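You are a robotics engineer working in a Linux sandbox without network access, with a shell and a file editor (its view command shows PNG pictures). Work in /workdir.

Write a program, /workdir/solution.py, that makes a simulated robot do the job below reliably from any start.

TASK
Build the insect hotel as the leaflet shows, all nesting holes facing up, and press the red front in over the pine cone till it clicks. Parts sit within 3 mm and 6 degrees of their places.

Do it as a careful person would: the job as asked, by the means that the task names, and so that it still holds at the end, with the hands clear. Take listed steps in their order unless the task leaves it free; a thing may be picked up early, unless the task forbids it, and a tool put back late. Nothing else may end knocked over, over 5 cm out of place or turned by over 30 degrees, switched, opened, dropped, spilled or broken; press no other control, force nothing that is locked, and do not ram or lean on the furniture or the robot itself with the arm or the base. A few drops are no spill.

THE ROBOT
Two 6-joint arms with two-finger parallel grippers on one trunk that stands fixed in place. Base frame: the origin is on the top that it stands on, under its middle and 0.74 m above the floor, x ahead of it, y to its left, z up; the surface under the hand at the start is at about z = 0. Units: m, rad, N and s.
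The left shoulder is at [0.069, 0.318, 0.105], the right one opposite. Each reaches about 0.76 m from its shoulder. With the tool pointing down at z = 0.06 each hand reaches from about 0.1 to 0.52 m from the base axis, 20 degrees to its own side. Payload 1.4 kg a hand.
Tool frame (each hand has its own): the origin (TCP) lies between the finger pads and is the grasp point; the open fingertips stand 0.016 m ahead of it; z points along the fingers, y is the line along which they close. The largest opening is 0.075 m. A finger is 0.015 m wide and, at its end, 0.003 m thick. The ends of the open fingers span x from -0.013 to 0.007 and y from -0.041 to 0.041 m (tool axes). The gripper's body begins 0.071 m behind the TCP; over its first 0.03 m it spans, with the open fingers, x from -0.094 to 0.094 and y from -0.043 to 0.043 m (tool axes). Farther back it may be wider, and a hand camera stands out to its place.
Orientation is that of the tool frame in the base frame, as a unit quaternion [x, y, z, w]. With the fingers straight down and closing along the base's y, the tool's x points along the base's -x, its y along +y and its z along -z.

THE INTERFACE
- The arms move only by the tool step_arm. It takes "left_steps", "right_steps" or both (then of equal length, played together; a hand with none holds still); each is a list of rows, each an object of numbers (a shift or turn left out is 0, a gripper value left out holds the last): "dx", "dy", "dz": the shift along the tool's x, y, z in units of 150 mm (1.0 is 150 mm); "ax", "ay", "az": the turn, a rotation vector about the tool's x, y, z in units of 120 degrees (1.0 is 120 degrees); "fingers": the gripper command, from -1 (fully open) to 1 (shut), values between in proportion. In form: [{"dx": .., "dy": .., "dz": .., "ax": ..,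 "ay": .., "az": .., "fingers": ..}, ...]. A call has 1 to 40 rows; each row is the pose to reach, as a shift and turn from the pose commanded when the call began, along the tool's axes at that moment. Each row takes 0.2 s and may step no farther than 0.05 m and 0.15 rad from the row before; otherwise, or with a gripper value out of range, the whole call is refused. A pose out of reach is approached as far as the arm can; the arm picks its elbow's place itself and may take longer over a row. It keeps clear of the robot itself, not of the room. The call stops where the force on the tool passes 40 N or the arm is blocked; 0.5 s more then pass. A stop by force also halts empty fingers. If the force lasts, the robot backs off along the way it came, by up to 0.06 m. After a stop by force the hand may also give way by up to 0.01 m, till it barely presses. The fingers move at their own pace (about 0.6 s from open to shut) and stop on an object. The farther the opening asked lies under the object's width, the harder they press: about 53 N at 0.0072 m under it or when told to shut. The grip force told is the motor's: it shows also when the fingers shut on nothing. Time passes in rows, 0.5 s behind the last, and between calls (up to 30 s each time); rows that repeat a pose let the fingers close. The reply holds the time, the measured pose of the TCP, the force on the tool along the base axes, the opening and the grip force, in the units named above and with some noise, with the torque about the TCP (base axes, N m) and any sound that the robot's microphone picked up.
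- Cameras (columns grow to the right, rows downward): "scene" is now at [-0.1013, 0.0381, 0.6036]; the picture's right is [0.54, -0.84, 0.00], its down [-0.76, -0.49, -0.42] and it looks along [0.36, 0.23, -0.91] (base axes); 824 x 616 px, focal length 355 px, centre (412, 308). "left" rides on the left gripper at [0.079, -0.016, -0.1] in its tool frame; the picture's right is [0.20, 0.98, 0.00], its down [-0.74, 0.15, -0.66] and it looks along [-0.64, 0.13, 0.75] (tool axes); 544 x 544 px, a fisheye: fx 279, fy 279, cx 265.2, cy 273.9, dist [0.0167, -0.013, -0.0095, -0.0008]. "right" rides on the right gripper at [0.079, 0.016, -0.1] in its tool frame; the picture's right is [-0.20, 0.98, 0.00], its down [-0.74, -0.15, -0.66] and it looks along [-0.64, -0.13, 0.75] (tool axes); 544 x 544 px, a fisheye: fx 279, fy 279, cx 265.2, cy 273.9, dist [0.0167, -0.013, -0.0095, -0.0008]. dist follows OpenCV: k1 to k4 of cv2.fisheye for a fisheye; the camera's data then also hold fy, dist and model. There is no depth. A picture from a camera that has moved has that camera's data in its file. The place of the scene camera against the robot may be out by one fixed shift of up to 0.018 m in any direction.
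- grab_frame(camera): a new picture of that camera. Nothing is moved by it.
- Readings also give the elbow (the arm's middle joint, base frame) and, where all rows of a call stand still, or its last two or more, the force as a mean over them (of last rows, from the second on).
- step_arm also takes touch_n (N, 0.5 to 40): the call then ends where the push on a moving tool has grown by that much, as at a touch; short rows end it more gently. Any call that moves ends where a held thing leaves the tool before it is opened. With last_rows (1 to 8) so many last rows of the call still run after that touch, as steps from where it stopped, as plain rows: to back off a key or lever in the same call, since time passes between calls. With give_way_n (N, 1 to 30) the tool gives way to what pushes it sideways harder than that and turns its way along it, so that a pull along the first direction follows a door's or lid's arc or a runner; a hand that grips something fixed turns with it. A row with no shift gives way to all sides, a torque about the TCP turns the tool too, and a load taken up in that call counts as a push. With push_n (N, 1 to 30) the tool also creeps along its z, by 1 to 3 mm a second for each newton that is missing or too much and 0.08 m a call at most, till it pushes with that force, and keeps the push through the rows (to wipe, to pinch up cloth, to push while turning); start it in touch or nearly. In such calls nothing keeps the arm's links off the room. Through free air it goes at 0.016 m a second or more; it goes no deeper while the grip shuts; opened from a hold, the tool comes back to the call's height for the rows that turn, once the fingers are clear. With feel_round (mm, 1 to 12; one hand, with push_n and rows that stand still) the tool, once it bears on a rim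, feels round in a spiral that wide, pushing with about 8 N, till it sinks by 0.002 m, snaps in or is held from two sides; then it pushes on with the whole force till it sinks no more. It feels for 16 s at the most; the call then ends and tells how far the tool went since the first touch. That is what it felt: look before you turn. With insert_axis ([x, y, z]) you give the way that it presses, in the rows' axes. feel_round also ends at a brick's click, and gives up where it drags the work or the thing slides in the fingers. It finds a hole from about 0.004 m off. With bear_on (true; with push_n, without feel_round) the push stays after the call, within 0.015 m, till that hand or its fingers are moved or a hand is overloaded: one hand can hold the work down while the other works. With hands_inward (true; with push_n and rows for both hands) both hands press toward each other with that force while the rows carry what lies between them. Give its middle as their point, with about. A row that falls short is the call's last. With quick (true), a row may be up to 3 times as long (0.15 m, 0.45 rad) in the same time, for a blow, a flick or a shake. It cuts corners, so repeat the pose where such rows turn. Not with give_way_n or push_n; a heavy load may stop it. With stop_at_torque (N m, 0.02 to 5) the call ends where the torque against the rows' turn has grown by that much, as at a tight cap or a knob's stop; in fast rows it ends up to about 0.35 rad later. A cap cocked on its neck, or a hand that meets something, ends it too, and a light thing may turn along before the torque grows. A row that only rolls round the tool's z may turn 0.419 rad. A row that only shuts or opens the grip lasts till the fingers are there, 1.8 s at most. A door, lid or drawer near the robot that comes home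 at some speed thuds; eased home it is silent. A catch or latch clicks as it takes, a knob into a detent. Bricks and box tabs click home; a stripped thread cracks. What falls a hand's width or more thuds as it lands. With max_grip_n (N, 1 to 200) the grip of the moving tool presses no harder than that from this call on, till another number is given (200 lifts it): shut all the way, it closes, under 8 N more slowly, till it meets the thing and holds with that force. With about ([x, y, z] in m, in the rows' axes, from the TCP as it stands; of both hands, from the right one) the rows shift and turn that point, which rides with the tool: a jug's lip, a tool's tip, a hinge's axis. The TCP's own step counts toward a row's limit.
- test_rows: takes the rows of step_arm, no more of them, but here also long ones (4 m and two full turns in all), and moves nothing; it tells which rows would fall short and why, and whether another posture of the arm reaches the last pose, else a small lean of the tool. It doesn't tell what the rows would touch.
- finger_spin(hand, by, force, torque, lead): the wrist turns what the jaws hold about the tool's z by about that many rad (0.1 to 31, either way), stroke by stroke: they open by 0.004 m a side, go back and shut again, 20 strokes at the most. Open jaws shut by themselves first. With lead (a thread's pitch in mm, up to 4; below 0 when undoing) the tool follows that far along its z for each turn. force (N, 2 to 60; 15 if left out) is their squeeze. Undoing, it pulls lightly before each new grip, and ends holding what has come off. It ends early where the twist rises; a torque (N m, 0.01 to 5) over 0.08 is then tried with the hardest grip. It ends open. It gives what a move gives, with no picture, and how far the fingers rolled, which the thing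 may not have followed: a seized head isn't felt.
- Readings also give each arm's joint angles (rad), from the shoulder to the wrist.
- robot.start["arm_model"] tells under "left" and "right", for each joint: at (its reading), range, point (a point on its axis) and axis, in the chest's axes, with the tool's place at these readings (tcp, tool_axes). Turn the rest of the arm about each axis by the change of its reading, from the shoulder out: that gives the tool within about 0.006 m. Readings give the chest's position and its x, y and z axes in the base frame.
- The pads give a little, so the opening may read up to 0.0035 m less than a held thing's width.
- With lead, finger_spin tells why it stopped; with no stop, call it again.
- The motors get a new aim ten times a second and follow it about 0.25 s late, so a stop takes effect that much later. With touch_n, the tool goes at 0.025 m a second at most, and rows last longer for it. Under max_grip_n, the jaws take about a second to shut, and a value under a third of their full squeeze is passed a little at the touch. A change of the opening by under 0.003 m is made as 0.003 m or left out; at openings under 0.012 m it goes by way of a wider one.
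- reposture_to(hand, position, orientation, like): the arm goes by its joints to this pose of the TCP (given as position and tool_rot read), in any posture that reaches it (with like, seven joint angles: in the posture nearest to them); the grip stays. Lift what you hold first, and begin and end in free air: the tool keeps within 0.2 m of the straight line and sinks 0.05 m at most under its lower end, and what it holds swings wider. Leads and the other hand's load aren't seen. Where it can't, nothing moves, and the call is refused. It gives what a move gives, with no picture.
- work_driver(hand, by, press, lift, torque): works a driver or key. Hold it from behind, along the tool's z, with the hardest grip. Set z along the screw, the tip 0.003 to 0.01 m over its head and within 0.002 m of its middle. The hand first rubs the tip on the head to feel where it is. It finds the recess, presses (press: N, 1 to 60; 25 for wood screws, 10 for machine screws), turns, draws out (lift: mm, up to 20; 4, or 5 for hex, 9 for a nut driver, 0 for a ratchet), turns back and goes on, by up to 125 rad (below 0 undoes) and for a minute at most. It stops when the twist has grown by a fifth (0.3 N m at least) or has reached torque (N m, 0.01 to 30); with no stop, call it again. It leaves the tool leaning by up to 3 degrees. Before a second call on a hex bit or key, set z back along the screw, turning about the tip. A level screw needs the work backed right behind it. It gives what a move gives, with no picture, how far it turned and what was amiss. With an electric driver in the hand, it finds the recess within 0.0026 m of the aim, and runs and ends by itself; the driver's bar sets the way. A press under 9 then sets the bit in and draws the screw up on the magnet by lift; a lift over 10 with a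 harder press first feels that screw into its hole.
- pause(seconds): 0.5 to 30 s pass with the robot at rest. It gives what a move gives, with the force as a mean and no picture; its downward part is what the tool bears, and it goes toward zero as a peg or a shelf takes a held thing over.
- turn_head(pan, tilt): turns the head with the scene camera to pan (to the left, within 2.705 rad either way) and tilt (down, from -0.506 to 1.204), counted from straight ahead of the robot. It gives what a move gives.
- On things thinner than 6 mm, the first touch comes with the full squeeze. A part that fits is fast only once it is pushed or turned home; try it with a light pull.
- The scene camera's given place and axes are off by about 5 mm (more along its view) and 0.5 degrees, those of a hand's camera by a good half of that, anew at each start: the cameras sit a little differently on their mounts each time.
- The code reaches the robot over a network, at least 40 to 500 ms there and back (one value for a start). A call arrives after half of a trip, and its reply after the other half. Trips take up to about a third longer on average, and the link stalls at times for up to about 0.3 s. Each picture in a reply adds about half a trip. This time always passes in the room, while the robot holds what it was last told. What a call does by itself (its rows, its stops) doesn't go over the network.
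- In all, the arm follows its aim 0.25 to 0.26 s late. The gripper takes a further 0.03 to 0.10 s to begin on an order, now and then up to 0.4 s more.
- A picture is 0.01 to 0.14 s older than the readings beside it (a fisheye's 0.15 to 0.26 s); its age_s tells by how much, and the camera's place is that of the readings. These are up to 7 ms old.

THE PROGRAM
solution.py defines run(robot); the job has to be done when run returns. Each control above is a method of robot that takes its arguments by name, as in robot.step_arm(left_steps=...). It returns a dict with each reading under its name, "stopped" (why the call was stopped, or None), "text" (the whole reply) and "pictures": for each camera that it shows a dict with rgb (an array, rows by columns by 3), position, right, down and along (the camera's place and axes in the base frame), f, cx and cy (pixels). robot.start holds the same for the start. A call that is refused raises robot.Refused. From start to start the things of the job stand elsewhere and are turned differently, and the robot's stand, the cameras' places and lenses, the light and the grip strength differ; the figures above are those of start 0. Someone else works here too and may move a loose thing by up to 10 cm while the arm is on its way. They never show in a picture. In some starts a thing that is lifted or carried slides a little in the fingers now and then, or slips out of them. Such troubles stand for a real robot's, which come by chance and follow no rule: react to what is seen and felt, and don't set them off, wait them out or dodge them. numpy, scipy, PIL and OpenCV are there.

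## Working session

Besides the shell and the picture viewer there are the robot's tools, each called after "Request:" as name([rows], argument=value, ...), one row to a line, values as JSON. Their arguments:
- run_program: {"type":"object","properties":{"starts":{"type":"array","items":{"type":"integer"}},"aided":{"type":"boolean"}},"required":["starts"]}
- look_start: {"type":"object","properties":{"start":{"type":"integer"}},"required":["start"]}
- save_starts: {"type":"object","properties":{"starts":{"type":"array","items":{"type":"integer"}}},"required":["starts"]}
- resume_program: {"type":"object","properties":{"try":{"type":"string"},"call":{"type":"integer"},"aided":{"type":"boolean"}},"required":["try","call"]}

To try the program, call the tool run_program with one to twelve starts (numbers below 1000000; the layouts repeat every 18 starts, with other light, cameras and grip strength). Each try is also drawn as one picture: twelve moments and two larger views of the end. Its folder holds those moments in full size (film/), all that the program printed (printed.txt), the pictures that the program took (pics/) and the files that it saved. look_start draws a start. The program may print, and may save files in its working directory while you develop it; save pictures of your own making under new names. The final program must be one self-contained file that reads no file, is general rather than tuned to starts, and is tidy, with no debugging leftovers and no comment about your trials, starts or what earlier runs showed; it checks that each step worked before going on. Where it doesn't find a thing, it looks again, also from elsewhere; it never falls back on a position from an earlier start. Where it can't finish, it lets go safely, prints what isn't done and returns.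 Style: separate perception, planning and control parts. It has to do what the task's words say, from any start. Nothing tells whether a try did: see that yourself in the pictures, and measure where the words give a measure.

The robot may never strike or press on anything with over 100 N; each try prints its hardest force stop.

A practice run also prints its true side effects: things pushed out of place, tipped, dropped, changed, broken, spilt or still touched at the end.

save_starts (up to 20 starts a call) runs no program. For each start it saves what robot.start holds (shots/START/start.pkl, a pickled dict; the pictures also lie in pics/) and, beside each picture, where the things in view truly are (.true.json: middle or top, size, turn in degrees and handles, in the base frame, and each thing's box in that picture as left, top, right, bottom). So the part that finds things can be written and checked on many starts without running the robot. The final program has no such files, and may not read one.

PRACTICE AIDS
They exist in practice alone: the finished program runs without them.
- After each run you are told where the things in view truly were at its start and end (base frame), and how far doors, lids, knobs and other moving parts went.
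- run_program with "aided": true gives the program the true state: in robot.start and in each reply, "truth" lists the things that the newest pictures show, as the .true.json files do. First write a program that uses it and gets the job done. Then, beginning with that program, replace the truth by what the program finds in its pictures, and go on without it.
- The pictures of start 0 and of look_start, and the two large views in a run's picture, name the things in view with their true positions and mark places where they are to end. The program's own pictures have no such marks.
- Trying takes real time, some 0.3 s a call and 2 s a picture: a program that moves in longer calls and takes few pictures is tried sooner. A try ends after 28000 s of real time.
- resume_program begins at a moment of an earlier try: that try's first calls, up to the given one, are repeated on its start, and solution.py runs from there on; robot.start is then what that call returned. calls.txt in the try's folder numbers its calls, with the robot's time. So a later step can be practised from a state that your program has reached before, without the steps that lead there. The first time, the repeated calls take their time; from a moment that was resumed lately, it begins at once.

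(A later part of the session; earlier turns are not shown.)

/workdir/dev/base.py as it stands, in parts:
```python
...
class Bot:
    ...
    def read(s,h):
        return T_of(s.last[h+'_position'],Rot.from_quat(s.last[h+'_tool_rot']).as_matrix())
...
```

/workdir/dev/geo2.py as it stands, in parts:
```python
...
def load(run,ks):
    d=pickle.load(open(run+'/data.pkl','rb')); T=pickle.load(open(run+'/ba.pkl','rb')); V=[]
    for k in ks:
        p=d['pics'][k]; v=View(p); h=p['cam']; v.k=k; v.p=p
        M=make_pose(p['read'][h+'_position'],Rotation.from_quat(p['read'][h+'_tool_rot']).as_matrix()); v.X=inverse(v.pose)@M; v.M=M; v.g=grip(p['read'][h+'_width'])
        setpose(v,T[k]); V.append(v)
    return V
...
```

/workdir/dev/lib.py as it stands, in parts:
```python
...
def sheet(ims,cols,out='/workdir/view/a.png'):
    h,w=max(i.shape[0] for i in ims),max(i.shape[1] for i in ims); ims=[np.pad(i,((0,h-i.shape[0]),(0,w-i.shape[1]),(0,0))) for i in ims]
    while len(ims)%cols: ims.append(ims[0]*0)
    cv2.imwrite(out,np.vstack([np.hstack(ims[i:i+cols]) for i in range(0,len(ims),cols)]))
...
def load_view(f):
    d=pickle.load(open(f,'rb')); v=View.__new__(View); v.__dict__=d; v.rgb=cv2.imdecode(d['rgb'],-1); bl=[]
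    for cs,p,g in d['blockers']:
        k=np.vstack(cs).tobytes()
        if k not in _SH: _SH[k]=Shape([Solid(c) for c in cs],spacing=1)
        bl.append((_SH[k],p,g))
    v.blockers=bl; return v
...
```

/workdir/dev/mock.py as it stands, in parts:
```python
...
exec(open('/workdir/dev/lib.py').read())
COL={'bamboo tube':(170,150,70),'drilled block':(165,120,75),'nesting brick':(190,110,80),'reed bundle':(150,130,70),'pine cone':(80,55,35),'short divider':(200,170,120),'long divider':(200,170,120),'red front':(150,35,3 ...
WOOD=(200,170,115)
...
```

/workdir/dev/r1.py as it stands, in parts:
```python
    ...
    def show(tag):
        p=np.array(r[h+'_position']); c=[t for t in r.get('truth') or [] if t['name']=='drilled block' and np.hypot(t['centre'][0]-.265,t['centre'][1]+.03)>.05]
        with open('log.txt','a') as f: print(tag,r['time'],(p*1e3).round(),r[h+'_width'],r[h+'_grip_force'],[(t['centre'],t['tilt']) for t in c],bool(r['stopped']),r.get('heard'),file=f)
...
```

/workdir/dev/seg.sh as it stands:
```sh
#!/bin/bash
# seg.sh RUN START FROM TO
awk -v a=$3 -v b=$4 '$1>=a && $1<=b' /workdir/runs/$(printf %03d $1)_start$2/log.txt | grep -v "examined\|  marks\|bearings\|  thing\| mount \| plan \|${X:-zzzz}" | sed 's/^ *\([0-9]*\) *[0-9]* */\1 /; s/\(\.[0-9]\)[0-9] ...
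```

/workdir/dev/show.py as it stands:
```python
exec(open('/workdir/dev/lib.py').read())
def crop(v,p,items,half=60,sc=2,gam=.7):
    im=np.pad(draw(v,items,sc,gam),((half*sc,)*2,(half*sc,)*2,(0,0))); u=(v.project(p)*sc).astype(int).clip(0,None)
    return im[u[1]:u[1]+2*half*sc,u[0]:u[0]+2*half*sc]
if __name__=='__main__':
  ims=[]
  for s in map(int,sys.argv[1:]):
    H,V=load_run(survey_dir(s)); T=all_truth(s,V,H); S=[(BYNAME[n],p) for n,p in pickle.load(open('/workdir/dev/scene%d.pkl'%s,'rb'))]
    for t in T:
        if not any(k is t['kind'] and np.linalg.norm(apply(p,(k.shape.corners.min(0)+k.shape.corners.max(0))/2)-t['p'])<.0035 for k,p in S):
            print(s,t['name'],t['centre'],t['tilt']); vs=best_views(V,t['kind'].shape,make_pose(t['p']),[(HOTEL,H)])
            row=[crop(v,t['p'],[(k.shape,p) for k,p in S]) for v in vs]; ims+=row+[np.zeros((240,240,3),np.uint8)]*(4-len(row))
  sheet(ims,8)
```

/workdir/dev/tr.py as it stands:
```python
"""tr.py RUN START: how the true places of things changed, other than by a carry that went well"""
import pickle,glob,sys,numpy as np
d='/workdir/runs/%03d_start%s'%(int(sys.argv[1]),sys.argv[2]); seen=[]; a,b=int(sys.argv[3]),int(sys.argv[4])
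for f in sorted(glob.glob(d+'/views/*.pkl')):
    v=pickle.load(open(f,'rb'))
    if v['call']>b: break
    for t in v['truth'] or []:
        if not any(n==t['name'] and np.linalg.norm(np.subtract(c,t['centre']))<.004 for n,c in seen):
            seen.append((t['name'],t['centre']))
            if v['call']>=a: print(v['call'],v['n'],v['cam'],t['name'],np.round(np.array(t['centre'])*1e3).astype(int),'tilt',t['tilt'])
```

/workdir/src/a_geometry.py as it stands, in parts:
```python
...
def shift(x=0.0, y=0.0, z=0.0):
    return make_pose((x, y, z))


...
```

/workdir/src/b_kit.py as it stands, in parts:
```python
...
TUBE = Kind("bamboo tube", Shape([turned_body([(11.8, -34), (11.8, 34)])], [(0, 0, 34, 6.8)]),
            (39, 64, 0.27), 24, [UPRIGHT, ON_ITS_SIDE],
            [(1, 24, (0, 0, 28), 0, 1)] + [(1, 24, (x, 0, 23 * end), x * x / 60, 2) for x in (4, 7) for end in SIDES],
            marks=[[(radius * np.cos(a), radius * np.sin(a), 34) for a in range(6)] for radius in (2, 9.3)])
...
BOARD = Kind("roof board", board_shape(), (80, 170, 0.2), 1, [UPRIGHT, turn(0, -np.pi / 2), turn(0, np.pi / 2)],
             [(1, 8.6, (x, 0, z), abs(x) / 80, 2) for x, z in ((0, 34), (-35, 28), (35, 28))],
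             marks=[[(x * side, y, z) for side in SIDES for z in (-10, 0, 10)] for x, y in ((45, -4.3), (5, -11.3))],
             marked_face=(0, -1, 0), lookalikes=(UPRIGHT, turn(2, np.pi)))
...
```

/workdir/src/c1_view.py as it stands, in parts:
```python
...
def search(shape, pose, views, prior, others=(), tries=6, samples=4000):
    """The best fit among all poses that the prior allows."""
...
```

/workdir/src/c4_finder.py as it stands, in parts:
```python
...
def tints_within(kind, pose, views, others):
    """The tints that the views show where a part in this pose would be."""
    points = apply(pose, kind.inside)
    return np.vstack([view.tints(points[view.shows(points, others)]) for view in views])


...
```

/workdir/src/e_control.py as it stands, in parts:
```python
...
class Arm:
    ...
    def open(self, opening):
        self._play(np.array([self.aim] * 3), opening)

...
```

View /workdir/view/a.png

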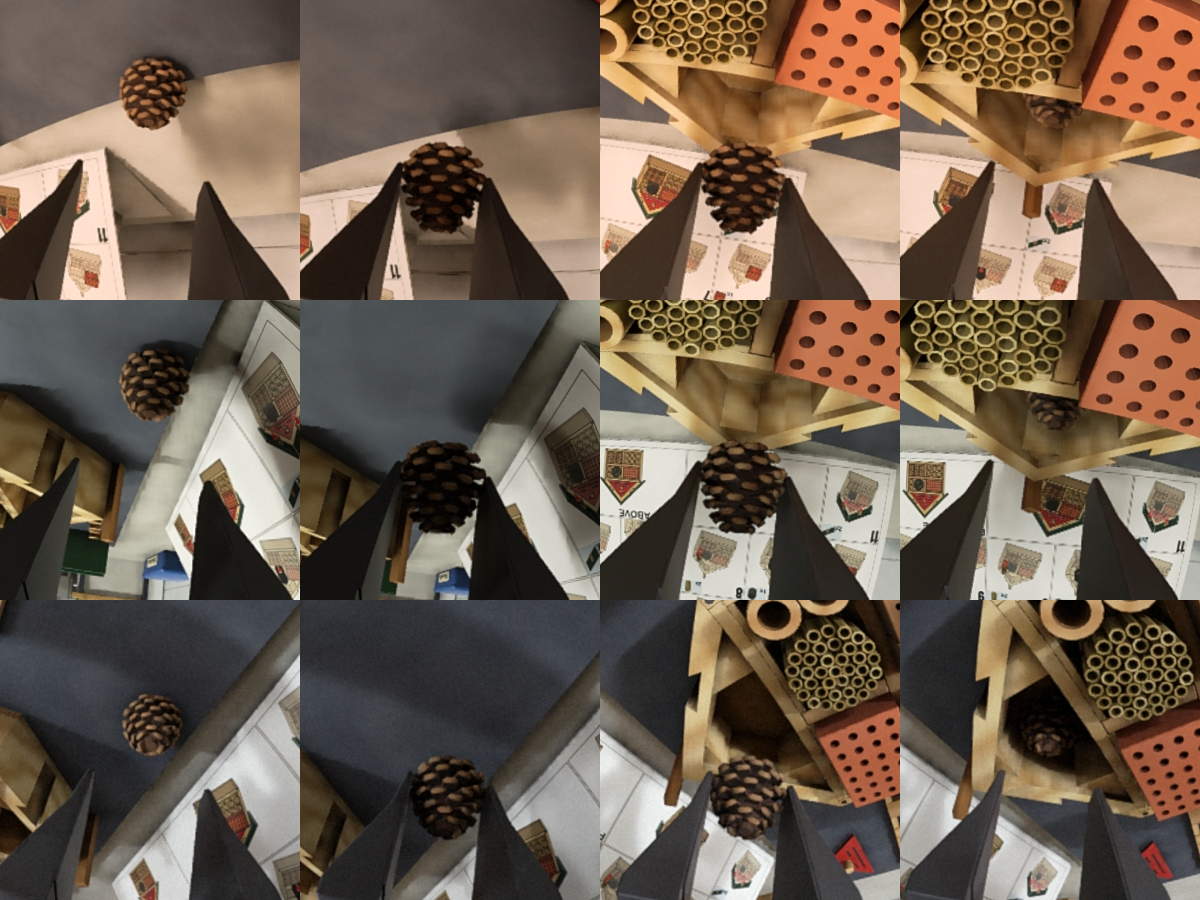

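```bash
cd /workdir && for s in 18 23 24 26 28 29 30; do echo == $s; awk '/LEG pine/{p=1} p{print} /SEATED pine/{p=0}' runs/015_start$s/log.txt | grep "in hand\|at grasp\|SEATED\|shut\|closely" | sed 's/^ *[0-9]* *[0-9]* *//; s/TRUE-believed/T/; s/pine cone//; s/<.*>//; s/SEATED.*T /SEATED /' | cut -c1-90; done
```

```text
== 18
closely   0.715 1 [-0.6 -0.3 0.5 -0.6 0.4 -6.8] 152
at grasp [-0.06 0.29 -2.10] T [1.28 -0.64 0.50] tilt 0 []
shut 39.8 42 [-0.1 -0.1 -4.2 -4.5 6.8 -2.8]
in hand 0.518 51 [-2.2 0.1 4.5 11.8 146.2 -3.5] 154
in hand 0.302 52 [-13.0 0.6 -10.4 -8.0 -138.1 -3.4] 155
SEATED [4.2 -5.6 0.5] tilt 0 [] 156
== 23
closely   0.563 0.9 [2.0 0.9 -0.7 0.2 2.5 21.1] 172
at grasp [0.30 0.98 -0.50] T [-0.04 0.73 1.46] tilt 0 []
shut 40.3 42 [-0.8 1.0 -2.7 0.6 5.0 5.9]
in hand 0.461 50 [-3.1 0.9 4.6 -0.1 -125.3 -0.9] 174
in hand 0.285 49 [-1.0 -0.2 0.9 0.2 -7.4 0.7] 175
SEATED [-7.4 0.6 0.5] tilt 0 [] 176
== 24
closely   0.593 1 [0.8 -1.2 -0.7 -0.7 1.2 -68.2] 127
closely   0.644 1 [1.3 -1.9 0.7 -0.3 1.1 6.7] 129
at grasp [0.31 -0.12 2.01] T [-0.76 2.16 0.79] tilt 0 []
shut 39.9 42 [-0.4 -1.3 -2.4 1.5 5.6 7.2]
in hand 0.543 52 [0.2 0.0 1.5 -6.7 -7.2 5.0] 131
in hand 0.342 54 [0.6 0.0 -0.3 -6.5 23.4 2.3] 132
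SEATED [-0.21 0.15 0.50] tilt 0 [] 133
== 26
closely   0.603 1 [-0.6 -0.0 1.2 -0.2 2.3 13.2] 106
at grasp [-0.10 0.26 -0.48] T [2.12 -0.53 -0.33] tilt 0 []
shut 40 42 [0.5 0.3 -1.7 0.8 3.9 2.8]
in hand 0.489 54 [0.2 0.5 0.4 16.2 -18.5 -11.3] 108
in hand 0.38 57 [-0.2 0.8 0.8 10.0 289.9 -6.7] 109
SEATED [-0.20 1.33 0.50] tilt 0 [] 110
== 28
closely   0.592 0.9 [0.3 1.2 -1.1 -0.1 1.6 24.1] 120
at grasp [-0.54 1.03 0.91] T [-0.42 -0.24 1.66] tilt 0 []
shut 39.2 42 [-0.5 0.7 -1.0 3.4 2.9 0.1]
in hand 0.595 54 [-1.1 0.1 1.5 15.5 6.2 -8.3] 122
in hand 0.409 53 [0.9 0.1 0.2 4.5 7.7 -4.2] 123
SEATED [6.3 4.4 0.5] tilt 0 [] 124
== 29
closely   0.605 0.967 [-1.61 -0.36 0.46 -1.04 3.07 -2.71] 162
at grasp [-0.62 1.28 0.50] T [0.78 -0.98 1.00] tilt 0 []
shut 40.6 42 [-1.2 1.4 -1.7 3.6 4.4 -5.3]
in hand 0.432 59 [-4.8 0.5 6.0 -4.1 51.3 3.2] 164
in hand 0.332 48 [-10.7 0.3 -4.6 -1.0 200.4 -1.5] 165
SEATED [0.85 -1.30 0.50] tilt 0 [] 166
== 30
closely   0.725 1 [-0.3 2.5 1.6 2.4 0.1 -12.5] 128
at grasp [0.33 0.38 0.03] T [0.18 -2.35 -0.47] tilt 0 []
shut 39.8 42 [-0.86 1.15 -2.28 0.73 1.87 -3.11]
in hand 0.427 51 [-0.9 0.4 0.6 3.6 47.7 0.9] 130
in hand 0.355 56 [-1.3 0.6 2.9 -1.7 280.0 0.9] 131
SEATED [0.44 2.90 0.50] tilt 0 [] 132
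```

```bash
cd /workdir && python - <<'EOF'
import pickle
for s,n in ((18,156),(23,176),(24,133),(26,110),(28,124),(29,166),(30,132)):
    print(s,[[(t['centre'],t['tilt'],t['yaw']) for t in pickle.load(open(f'/workdir/runs/015_start{s}/views/%03d.pkl'%k,'rb'))['truth'] if t['name']=='pine cone'] for k in (n-2,n-1,n)])
print([t for t in pickle.load(open(f'/workdir/runs/015_start{s}/views/%03d.pkl'%n,'rb'))['truth'] if t['name']=='pine cone'])
EOF
for s in 18 28 26; do awk '/LEG pine/{p=1} p{print} /SEATED pine/{p=0}' runs/015_start$s/log.txt | grep "reached\|LEG"| cut -c10-150; done; python -c "
import json;print([t for t in json.load(open('/workdir/shots/0/pics/000_scene.true.json'))['things'] if 'cone' in t['name']])" 2>&1 | tail -1 | cut -c1-400
```

```text
18 [[([0.408, 0.446, 0.059], 0, -91.0)], [([0.34, 0.274, 0.121], 8, 154.0)], [([0.345, 0.266, 0.041], 0, 153.0)]]
23 [[([0.458, 0.195, 0.058], 1, -90.0)], [([0.387, 0.015, 0.125], 6, -7.0)], [([0.385, 0.018, 0.041], 0, -6.0)]]
24 [[([0.462, 0.018, 0.059], 0, 91.0)], [([0.39, -0.179, 0.117], 1, 81.0)], [([0.391, -0.182, 0.041], 0, 80.0)]]
26 [[([0.477, 0.31, 0.057], 0, 56.0)], [([0.391, 0.122, 0.118], 1, 93.0)], [([0.39, 0.121, 0.041], 0, 93.0)]]
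28 [[([0.468, 0.055, 0.059], 0, 19.0)], [([0.391, -0.078, 0.122], 1, 106.0)], [([0.397, -0.078, 0.041], 0, 104.0)]]
29 [[([0.459, 0.295, 0.058], 0, -90.0)], [([0.385, 0.12, 0.121], 3, -31.0)], [([0.392, 0.117, 0.041], 0, -25.0)]]
30 [[([0.453, 0.257, 0.056], 0, -126.0)], [([0.39, 0.118, 0.12], 3, -7.0)], [([0.392, 0.123, 0.041], 0, -7.0)]]
[{'name': 'pine cone', 'centre': [0.392, 0.123, 0.041], 'size': [0.042, 0.042, 0.041], 'yaw': -7.0, 'tilt': 0, 'foot_top_z': [0.02, 0.061]}]
 LEG pine cone left <395.7 439.3 32.0 yaw-3.1 lean-0.0,-0.0> grasp <394.9 437.0 41.7 yaw-108.1 lean3.1,9.5 DOWN> to None
   reached [1.4 -0.9 37.9] [-0.1 0.0 38.0] [-1.2 -0.6 -5.9] [1.1, 0.1, 0.1]
   reached [1.0 0.5 23.8] [0.0 0.0 25.0] [-1.10 1.73 0.89] [-1.0, 0.2, -1.2]
 LEG pine cone left <486.9 56.6 32.5 yaw1.3 lean-0.0,-0.0> grasp <486.7 61.5 40.9 yaw91.3 lean0.7,-30.0 DOWN> to None
   reached [-0.2 0.2 37.3] [-0.1 -0.0 38.0] [4.5 -2.3 -7.0] [0.5, 0.3, 0.5]
   reached [-0.0 -0.5 23.8] [0.0 0.0 23.6] [0.4 -2.6 -6.3] [0.9, -0.7, 0.2]
 LEG pine cone left <471.5 297.6 32.2 yaw6.8 lean0.0,-0.0> grasp <467.7 300.6 40.6 yaw141.8 lean23.1,-18.0 DOWN> to None
   reached [0.7 -0.3 39.3] [-0.1 0.0 38.0] [-2.0 -2.8 -6.5] [0.0, -0.8, 1.0]
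   reached [0.5 -0.7 24.4] [0.0 0.0 24.0] [-0.0 -0.4 -6.1] [0.4, 0.9, 0.1]
[{'name': 'pine cone', 'centre': [0.408, 0.445, 0.033], 'size': [0.042, 0.042, 0.041], 'yaw': -90.0, 'tilt': 0, 'foot_top_z': [0.012, 0.053], 'box': [370, 146, 389, 168]}]
```

```bash
cd /workdir && grep CONE runs/015_start35/log.txt | cut -c10-120; cat src/c4_finder.py
```

```text
 CONE 24 28.8 0 0 TRUE-believed [1.63 0.07 0.02] tilt 0 [] 27
 CONE 21 29 0 0 TRUE-believed [3.6 0.1 0.0] tilt 0 [] 28
 CONE 18 30.3 0 0 TRUE-believed [4.6 -0.9 0.0] tilt 0 [] 29
 CONE 15 27.6 0 0 TRUE-believed [5.6 0.1 0.0] tilt 0 [] 30
 CONE 12 19.9 22.1 0.2 TRUE-believed [6.6 -0.9 0.0] tilt 0 [] 31
 CONE 9 15.6 29.3 0 TRUE-believed [8.6 0.1 0.0] tilt 0 [] 32
 CONE 6 17.3 25 0 TRUE-believed [15.6 -5.9 0.0] tilt 0 [] 33
 CONE 3 1.82 0 0 TRUE-believed [47.6 -0.9 -10.0] tilt 73 [] 34
 CONE 0 -1.96 0 0 TRUE-believed [47.6 -0.9 -10.0] tilt 73 [] 35
 CONE -4 -5.34 0 0 TRUE-believed [47.6 -0.9 -10.0] tilt 73 [] 36


def best_views(views, shape, pose, others, count=4):
    """The views that show a shape best, from different sides."""
    points = apply(pose, shape.points[::1 + len(shape.points) // 20])
    sights = np.array([view.eye for view in views]) - pose[:3, 3]
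    merits = np.array([view.shows(points, others).mean() ** 2 * view.focal[0] for view in views])
    merits *= (0.5 + unit(sights)[:, 2]) / np.linalg.norm(sights, axis=1)
    chosen = []
    while len(chosen) < count and merits.max() > 40:
        chosen.append(views[merits.argmax()])
        merits *= np.minimum(1, np.linalg.norm(unit(sights) - unit(sights[merits.argmax()]), axis=1) / 0.7)
    return chosen


def tints_within(kind, pose, views, others):
    """The tints that the views show where a part in this pose would be."""
    points = apply(pose, kind.inside)
    return np.vstack([view.tints(points[view.shows(points, others)]) for view in views])


def shows_marks(kind, pose, views, others):
    """Whether the holes or the key are where this pose has them: 1 or more if surely so, -1 or less if surely not."""
    clear = []
    for view in views:
        sight = apply(inverse(pose), view.eye) - kind.marks[0].mean(axis=0)
        slant = unit(sight) @ kind.marked_face
        clearness = slant * view.focal[0] / np.linalg.norm(sight) * MM
        if slant > 0.4 and clearness > 0.5 and view.shows(apply(pose, kind.marks[0]), others).mean() > 0.45:
            clear.append((clearness, view))
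    verdict = 0.0
    for clearness, view in sorted(clear, key=lambda item: -item[0])[:3]:
        fit = Fit(kind.shape, pose, [view], spread(3 * MM, 0.02), 6, others)
        dark, light = (view.colours(points[view.shows(points, others)])[:, 0]
                       for points in (apply(fit.pose, marks) for marks in kind.marks))
        if fit.support > 0.45 and len(dark) > 1 and len(light) > 2:
            contrast = 1 - np.median(dark) / max(np.percentile(light, 25), 1e-3)
            log("    marks", kind.name, pose, clearness, contrast)  # dev
            verdict += clearness * (2 if contrast > 0.45 else -min(clearness, 1) if contrast < 0.22 else 0)
    return verdict


def right_way_round(verdicts, lead=1.0):
    """Which of a part's lookalike poses these verdicts on its marks single out, or None."""
    second, best = np.argsort(verdicts)[-2:]
    return best if verdicts[best] >= 1 or verdicts[second] <= -lead < verdicts[best] else None


class Finder:
    """Finds parts in a set of views: colours that agree from all sides propose places, edges confirm them."""

    CORNER, CELL, CELLS = np.array([-0.27, -0.62, 0.004]), np.array([0.007, 0.007, 0.012]), (80, 178, 8)
    RESTING, LEANING = spread((7 * MM, 7 * MM, 0.3 * MM), (0.005, 0.005, 0.1)), spread(6 * MM, 0.17)

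    def __init__(self, scene, views):
        self.scene, self.views = scene, views
        self.points = apply(scene.jig, self.CORNER + self.CELL * np.indices(self.CELLS).reshape(3, -1).T)
        self.samples = []
        for view in views:
            cells = np.flatnonzero(np.linalg.norm(self.points - view.eye, axis=1) < (2 if view.fisheye is None else 0.42))
            cells = cells[view.shows(self.points[cells], [(HOTEL_BULK, scene.hotel)])]
            x, y, z = unit(view.eye - self.points[cells]).T
            sides = np.where(z > 0.9, 6, np.round(np.arctan2(y, x) * 3 / np.pi) % 6).astype(np.uint8)
            self.samples.append((sides, cells.astype(np.int32), view.tints(self.points[cells]).astype(np.float16)))

    def _agreement(self, colour):
        """For each cell of the room, the share of the sides from which it shows this colour."""
        seen, matched = np.zeros((2, 7, len(self.points)), np.float32)
        for sides, cells, tints in self.samples:
            seen[sides, cells] += 1
            matched[sides, cells] += likeness(tints.astype(np.float32), colour)
        agreement = (matched / seen.clip(1)).sum(axis=0) / ((seen > 0).sum(axis=0) + 0.3)
        likely = np.flatnonzero(agreement > 0.3)
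        agreement[likely[self.scene.occupied(self.points[likely], -2 * MM)]] = 0.2
        return agreement.reshape(self.CELLS)

    def _proposals(self, kind):
        """Poses at rest in which the part would fill cells of its colour, the best first."""
        agreement = self._agreement(kind.colour)

        def at(points):
            cells = (apply(inverse(self.scene.jig), points) - self.CORNER) / self.CELL
            return ndimage.map_coordinates(agreement, np.moveaxis(cells, -1, 0), order=1, mode="nearest")

        poses, scores = [], []
        around = apply(turn(2, np.arange(4) * np.pi / 2), [[kind.shape.radius / 5, 0, 0]])[:, 0]
        for rest in kind.rests:
            places = self.points[::self.CELLS[2]].copy()
            places[:, 2] = self.scene.ground(places) - apply(rest, kind.shape.corners)[:, 2].min()
            places = places[at(places[:, None] + around).max(axis=1) > 0.47]
            for yaw in np.arange(0, kind.period(rest), min(15 * DEG, 7 * MM / kind.shape.radius)):
                poses.append(nudged(turn(2, yaw) @ rest, np.hstack([places, 0 * places])))
                scores.append(at(apply(poses[-1], kind.inside)).mean(axis=1))
        poses, scores = np.concatenate(poses), np.concatenate(scores)
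        return poses[np.argsort(-scores)[:np.count_nonzero(scores > 0.42)]]

    def _examine(self, kind, poses):
        """The best fit that starts from any of these neighbouring proposals, and its merit."""
        others = self.scene.shapes()
        views = best_views(self.views, kind.shape, poses[0], others)
        if not views:
            return poses[0], 0.0
        edged = [view.for_edges_of(kind) for view in views]
        fits = []
        while len(poses) and len(fits) < 4:
            fits.append(search(kind.shape, poses[0], edged, self.RESTING, others, tries=1, samples=500))
            poses = poses[kind.mismatch(poses, poses[0]) > 16 * MM]
        fit = max(fits, key=lambda fit: fit.support)
        uneven = np.ptp(self.scene.ground(apply(fit.pose, 1.3 * kind.shape.corners))) > 0
        if not kind.scaly and (fit.support < 0.75 if uneven else 0.35 < fit.support < 0.5):
            fits = [Fit(kind.shape, fit.pose, edged, self.LEANING, 12, others) for fit in fits]
            fits.append(search(kind.shape, max(fits, key=lambda fit: fit.support).pose, edged, self.LEANING, others, 2, 3000))
            fit = max([fit] + fits, key=lambda other: other.support + 0.06 * (other is fit))
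        purity = likeness(tints_within(kind, fit.pose, views, others), kind.colour)
        solid = has_colour(tints_within(kind, fit.pose, self.views, others), ANY_PART)
        if not len(purity):
            return fit.pose, 0.0
        log("  examined", kind.name, fit.pose, fit.support, purity.mean(), solid.mean())  # dev
        return fit.pose, fit.support * min(1.0, purity.mean() / 0.65) * min(1.0, solid.mean() / 0.9)

    def _accept(self, kind, pose):
        """Takes a part into the scene, unless something else is known to be in its place."""
        if self.scene.missing(kind) and self.scene.occupied(apply(pose, kind.inside), 1 * MM).mean() < 0.1:
            self.scene.things.append(Thing(kind, pose))

    def find(self, kind):
        """Adds to the scene what it finds of the missing parts of this kind. Returns places that deserve a closer look."""
        poses, doubtful = self._proposals(kind), []
        for _ in range(2 * self.scene.missing(kind) + 8):
            if not len(poses) or not self.scene.missing(kind):
                break
            near = np.linalg.norm(poses[:, :2, 3] - poses[0, :2, 3], axis=1) < 20 * MM
            pose, merit = self._examine(kind, poses[near])
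            poses = poses[~near]
            if merit > 0.48:
                inside = kind.shape.distance(apply(inverse(pose) @ poses, kind.inside[:12])) < 4 * MM
                poses = poses[~inside.any(axis=1)]
            if merit > 0.6:
                self._accept(kind, pose)
            elif merit > 0.25:
                doubtful.append((merit, pose))
        doubtful.sort(key=lambda item: -item[0])
        for merit, pose in doubtful:
            if merit > 0.48:
                self._accept(kind, pose)
        return [pose[:3, 3] for merit, pose in doubtful if merit <= 0.48 and self.scene.missing(kind)]
```

```bash
cd /workdir; for s in 18 23 24 26 27 28 29 30; do for c in $(grep "left the tool" runs/015_start$s/log.txt | awk '{print $1}'); do echo "== $s $c $(grep "left the tool" runs/015_start$s/log.txt | awk -v c=$c '$1==c{print $5,$10}')"; dev/seg.sh 15 $s $((c-16)) $c | grep LEG | tail -1; python dev/tr.py 15 $s $((c-3)) $((c+14)) | head -4; done; done
```

```text
== 23 172 6 6
164 LEG bamboo tube left <166.5 399.8 36.6 yaw-5.3 lean-0.2,-0.1> grasp <162.7 400.0 71.8 yaw174.6 lean20.1,-1.7 DOWN> to None
175 52 scene bamboo tube [203 390  23] tilt 68
== 23 194 23 6
185 LEG bamboo tube left <298.3 308.8 48.8 yaw3.0 lean-0.1,-0.9> grasp <297.5 304.6 83.9 yaw-102.0 lean4.1,20.5 DOWN> to None
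193 58 left bamboo tube [305 312  72] tilt 1
197 59 scene bamboo tube [365 236  24] tilt 90
== 23 376 40 8
364 LEG drilled block right <82.6 -477.8 24.5 yaw180.0 lean-90.0,0.0 LYING> grasp <51.5 -477.8 31.9 yaw-0.0 lean30.0,-0.0 DOWN> to None
379 110 scene drilled block [-995 -954 -716] tilt 90
== 23 749 40 21
740 LEG roof board right <172.1 -538.5 39.5 yaw30.0 lean0.0,0.0> grasp <175.3 -536.7 80.7 yaw30.0 lean-17.2,-9.8 DOWN> to None
752 202 scene roof board [ 380 -463    8] tilt 90
== 24 227 40 7
218 LEG drilled block right <294.5 -369.0 45.0 yaw141.9 lean-0.0,0.5> grasp <295.1 -367.9 81.0 yaw51.9 lean0.0,-0.5 DOWN> to None
226 72 right drilled block [ 278 -380   72] tilt 1
230 73 scene drilled block [ 339 -448   39] tilt 90
== 27 207 29 15
198 LEG bamboo tube left <196.3 415.7 34.2 yaw15.7 lean-0.4,-0.0> grasp <193.7 415.6 69.9 yaw-179.3 lean10.4,0.2 DOWN> to None
206 62 left bamboo tube [184 417  59] tilt 1
210 63 scene bamboo tube [ 292  730 -728] tilt 90
== 27 696 37 5
683 LEG roof board right <411.8 -336.2 49.8 yaw-0.6 lean-0.4,-2.1> grasp <410.6 -337.8 91.7 yaw179.4 lean0.4,2.1 DOWN> to <106.1 133.5 39.5 
705 232 left pine cone [ 367 -251  140] tilt 51
== 27 730 40 20
729 240 left pine cone [163 -94 178] tilt 22
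734 241 right pine cone [512 103  23] tilt 12
== 29 221 40 9
209 LEG bamboo tube left <176.0 441.2 12.0 yaw-132.2 lean-89.1,-0.9 LYING> grasp <149.0 440.8 20.0 yaw0.9 lean-0.1,-0.2 DOWN> to <258.5 668.
220 64 left bamboo tube [162 444  39] tilt 90
224 65 scene bamboo tube [145 442  12] tilt 90
```

```bash
cd /workdir; grep -h -B2 "forget" runs/015_start28/log.txt runs/015_start30/log.txt runs/015_start26/log.txt | grep -v "plan " | cut -c1-150; grep -h "closely" runs/015_start*/log.txt | python -c "
import sys,re,collections,numpy as np
R=collections.defaultdict(list)
for l in sys.stdin:
    m=re.search(r'closely ([a-z ]+) <.*> ([\d.]+) ([\d.na]+)',l); R[m[1]].append((float(m[2]),float(m[3])))
for k,v in R.items(): print(k,len(v),sorted(v)[:6],np.median([a for a,b in v]))"; grep -h "examined drilled" runs/015_start23/log.txt | awk '$1>380' | sort -t'>' -k2 -n -r | head -3
```

```text
 113  415 LEG bamboo tube left <324.4 272.1 46.7 yaw-13.3 lean-0.6,-0.4> grasp <322.8 270.5 82.5 yaw46.7 lean14.1,14.8 DOWN> to None
 117  428 closely bamboo tube <324.4 272.1 46.6 yaw-13.4 lean-0.4,-0.0> 0.825 0.387 [0.0 -0.0 -0.1 -6.0 3.1 -0.7] 40
 117  428 forget bamboo tube <324.4 272.1 46.7 yaw-13.3 lean-0.6,-0.4>
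--
 129  460 LEG bamboo tube left <323.5 271.5 46.6 yaw-10.1 lean0.2,-0.4> grasp <323.0 272.9 82.4 yaw-70.1 lean6.5,-18.3 DOWN> to None
 133  473 closely bamboo tube <323.8 270.6 46.4 yaw-10.5 lean-0.7,0.1> 0.795 0.427 [0.3 -0.8 -0.1 -8.5 -15.4 -8.0] 46
 133  473 forget bamboo tube <323.5 271.5 46.6 yaw-10.1 lean0.2,-0.4>
--
 450 1376 LEG roof board left <368.7 52.9 51.5 yaw0.0 lean0.0,0.0> grasp <363.8 52.9 91.9 yaw180.0 lean30.0,0.0 DOWN> to None
 453 1388 closely roof board <367.5 53.2 51.6 yaw0.1 lean-0.3,-0.1> 0.812 0.92 [-1.2 0.4 0.1 1.5 -5.0 1.7] 138
 454 1389 forget roof board <367.5 53.2 51.6 yaw0.1 lean-0.3,-0.1>
--
 466 1424 LEG roof board left <368.4 52.2 51.1 yaw-0.3 lean-0.2,0.2> grasp <363.4 52.4 91.5 yaw179.8 lean30.2,-0.4 DOWN> to None
 468 1428 closely roof board <368.0 53.3 51.6 yaw0.1 lean-0.5,0.0> 0.796 0.92 [-0.4 1.0 0.5 3.5 -4.9 7.4] 145
 469 1430 forget roof board <368.0 53.3 51.6 yaw0.1 lean-0.5,0.0>
--
 121  436 LEG bamboo tube left <200.0 32.2 33.6 yaw-3.7 lean-0.2,0.0> grasp <197.5 32.4 69.3 yaw176.3 lean10.2,-0.7 DOWN> to None
 123  439 closely bamboo tube <201.7 31.8 32.6 yaw-4.3 lean-0.7,-0.1> 0.868 0.9 [1.7 -0.4 -1.0 2.4 -7.8 -9.8] 40
 124  440 forget bamboo tube <201.7 31.8 32.6 yaw-4.3 lean-0.7,-0.1>
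short divider 8 [(0.674, 1.0), (0.724, 1.0), (0.744, 0.92), (0.754, 1.0), (0.758, 1.0), (0.78, 1.0)] 0.756
long divider 8 [(0.736, 1.0), (0.755, 0.834), (0.761, 1.0), (0.766, 1.0), (0.775, 1.0), (0.795, 1.0)] 0.7705
bamboo tube 97 [(0.603, 0.925), (0.614, 0.86), (0.661, 0.967), (0.663, 0.8), (0.675, 0.86), (0.708, 0.967)] 0.833
drilled block 34 [(0.601, 0.98), (0.638, 1.0), (0.649, 0.627), (0.674, 0.627), (0.687, 0.627), (0.693, 0.627)] 0.863
nesting brick 13 [(0.838, 1.0), (0.845, 1.0), (0.856, 1.0), (0.863, 1.0), (0.866, 1.0), (0.868, 1.0)] 0.875
reed bundle 8 [(0.563, 0.98), (0.597, 1.0), (0.663, 1.0), (0.668, 0.98), (0.668, 1.0), (0.675, 1.0)] 0.668
pine cone 10 [(0.563, 0.9), (0.566, 1.0), (0.592, 0.9), (0.593, 1.0), (0.603, 1.0), (0.605, 0.967)] 0.604
red front 9 [(0.702, 0.88), (0.703, 0.88), (0.706, 0.9), (0.708, 0.88), (0.753, 0.86), (0.758, 0.88)] 0.753
roof board 35 [(0.265, 0.9), (0.484, 1.0), (0.596, 1.0), (0.6, 0.78), (0.607, 0.74), (0.626, 0.82)] 0.713
 385  990   examined drilled block <258.2 299.6 40.9 yaw5.1 lean13.1,-26.0> 0.784 0.713 0.833
 385  990   examined drilled block <233.1 222.1 45.8 yaw-9.0 lean-19.2,6.7> 0.657 0.813 0.933
 385  990   examined drilled block <242.7 334.4 49.7 yaw-20.6 lean-71.2,9.6 LYING> 0.653 0.78 0.8
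```

```bash
cd /workdir && python - <<'EOF'
exec(open('/workdir/dev/show.py').read().split("if __name__")[0])
L=lambda s,n:load_view(f'/workdir/runs/015_start{s}/views/%03d.pkl'%n)
ims=[]
for s,n,k,p in ((28,40,TUBE,shift(.3244,.2721,.0466)),(28,139,BOARD,shift(.3675,.0532,.0516)),(30,41,TUBE,shift(.2017,.0318,.0326))):
    v=L(s,n); ims.append(crop(v,p[:3,3],[(k.shape,p)],75,2,1)); t=tints_within(k,p,[v],[]); print(v.cam,len(t),np.median(t,0),v.white)
p=shift(.2582,.2996,.0409)
for n in (110,111,112): ims.append(crop(L(23,n),p[:3,3],[],75,2,1))
sheet(ims,3)
EOF
dev/seg.sh 15 23 376 392 | head; grep "  thing" runs/015_start23/log.txt | awk '$1>376 && $1<400' | cut -c10-
```

```text
left 30 [31.66  0.53  0.64] [172.9  170.   152.11]
scene 29 [149.84   0.12   0.25] [195.   195.   182.07]
scene 30 [230.05   0.14   0.27] [193.76 183.   173.11]
376 ! right 40 stopped: stopped in row 8 (right hand): the held thing left the tool; the commanded pose is now the measured one heard: thud
376 MISHAP the right arm was stopped on its way
376 forget drilled block <83.5 -476.6 53.0 yaw-105.4 lean-89.2,0.7 LYING>
385 survey 4 missing
388 ends drilled block <233.1 222.1 45.8 yaw-9.0 lean-19.2,6.7> [0.0 0.0]
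390 ends drilled block <233.1 222.1 45.8 yaw-9.0 lean-19.2,6.7> [0.0 0.0]
   thing red front <413.2 334.0 15.5 yaw17.3 lean0.1,0.0> True
   thing roof board <388.9 -269.4 50.8 yaw-0.4 lean-0.0,-0.2> False
   thing roof board <388.5 -334.6 51.8 yaw-0.4 lean-0.3,-0.0> False
   thing nesting brick <230.9 -438.5 25.0 yaw-85.6 lean-10.0,80.0 LYING> False
   thing reed bundle <367.5 199.0 46.0 yaw-8.5 lean0.1,0.0> True
   thing bamboo tube <166.4 152.9 9.1 yaw-165.7 lean-88.8,-0.9 LYING> True
   thing pine cone <448.9 192.7 32.2 yaw-11.4 lean-0.0,-0.0> True
   thing bamboo tube <356.8 235.3 25.0 yaw-6.3 lean82.1,-7.9 LYING> False
   thing drilled block <233.1 222.1 45.8 yaw-9.0 lean-19.2,6.7> False
```

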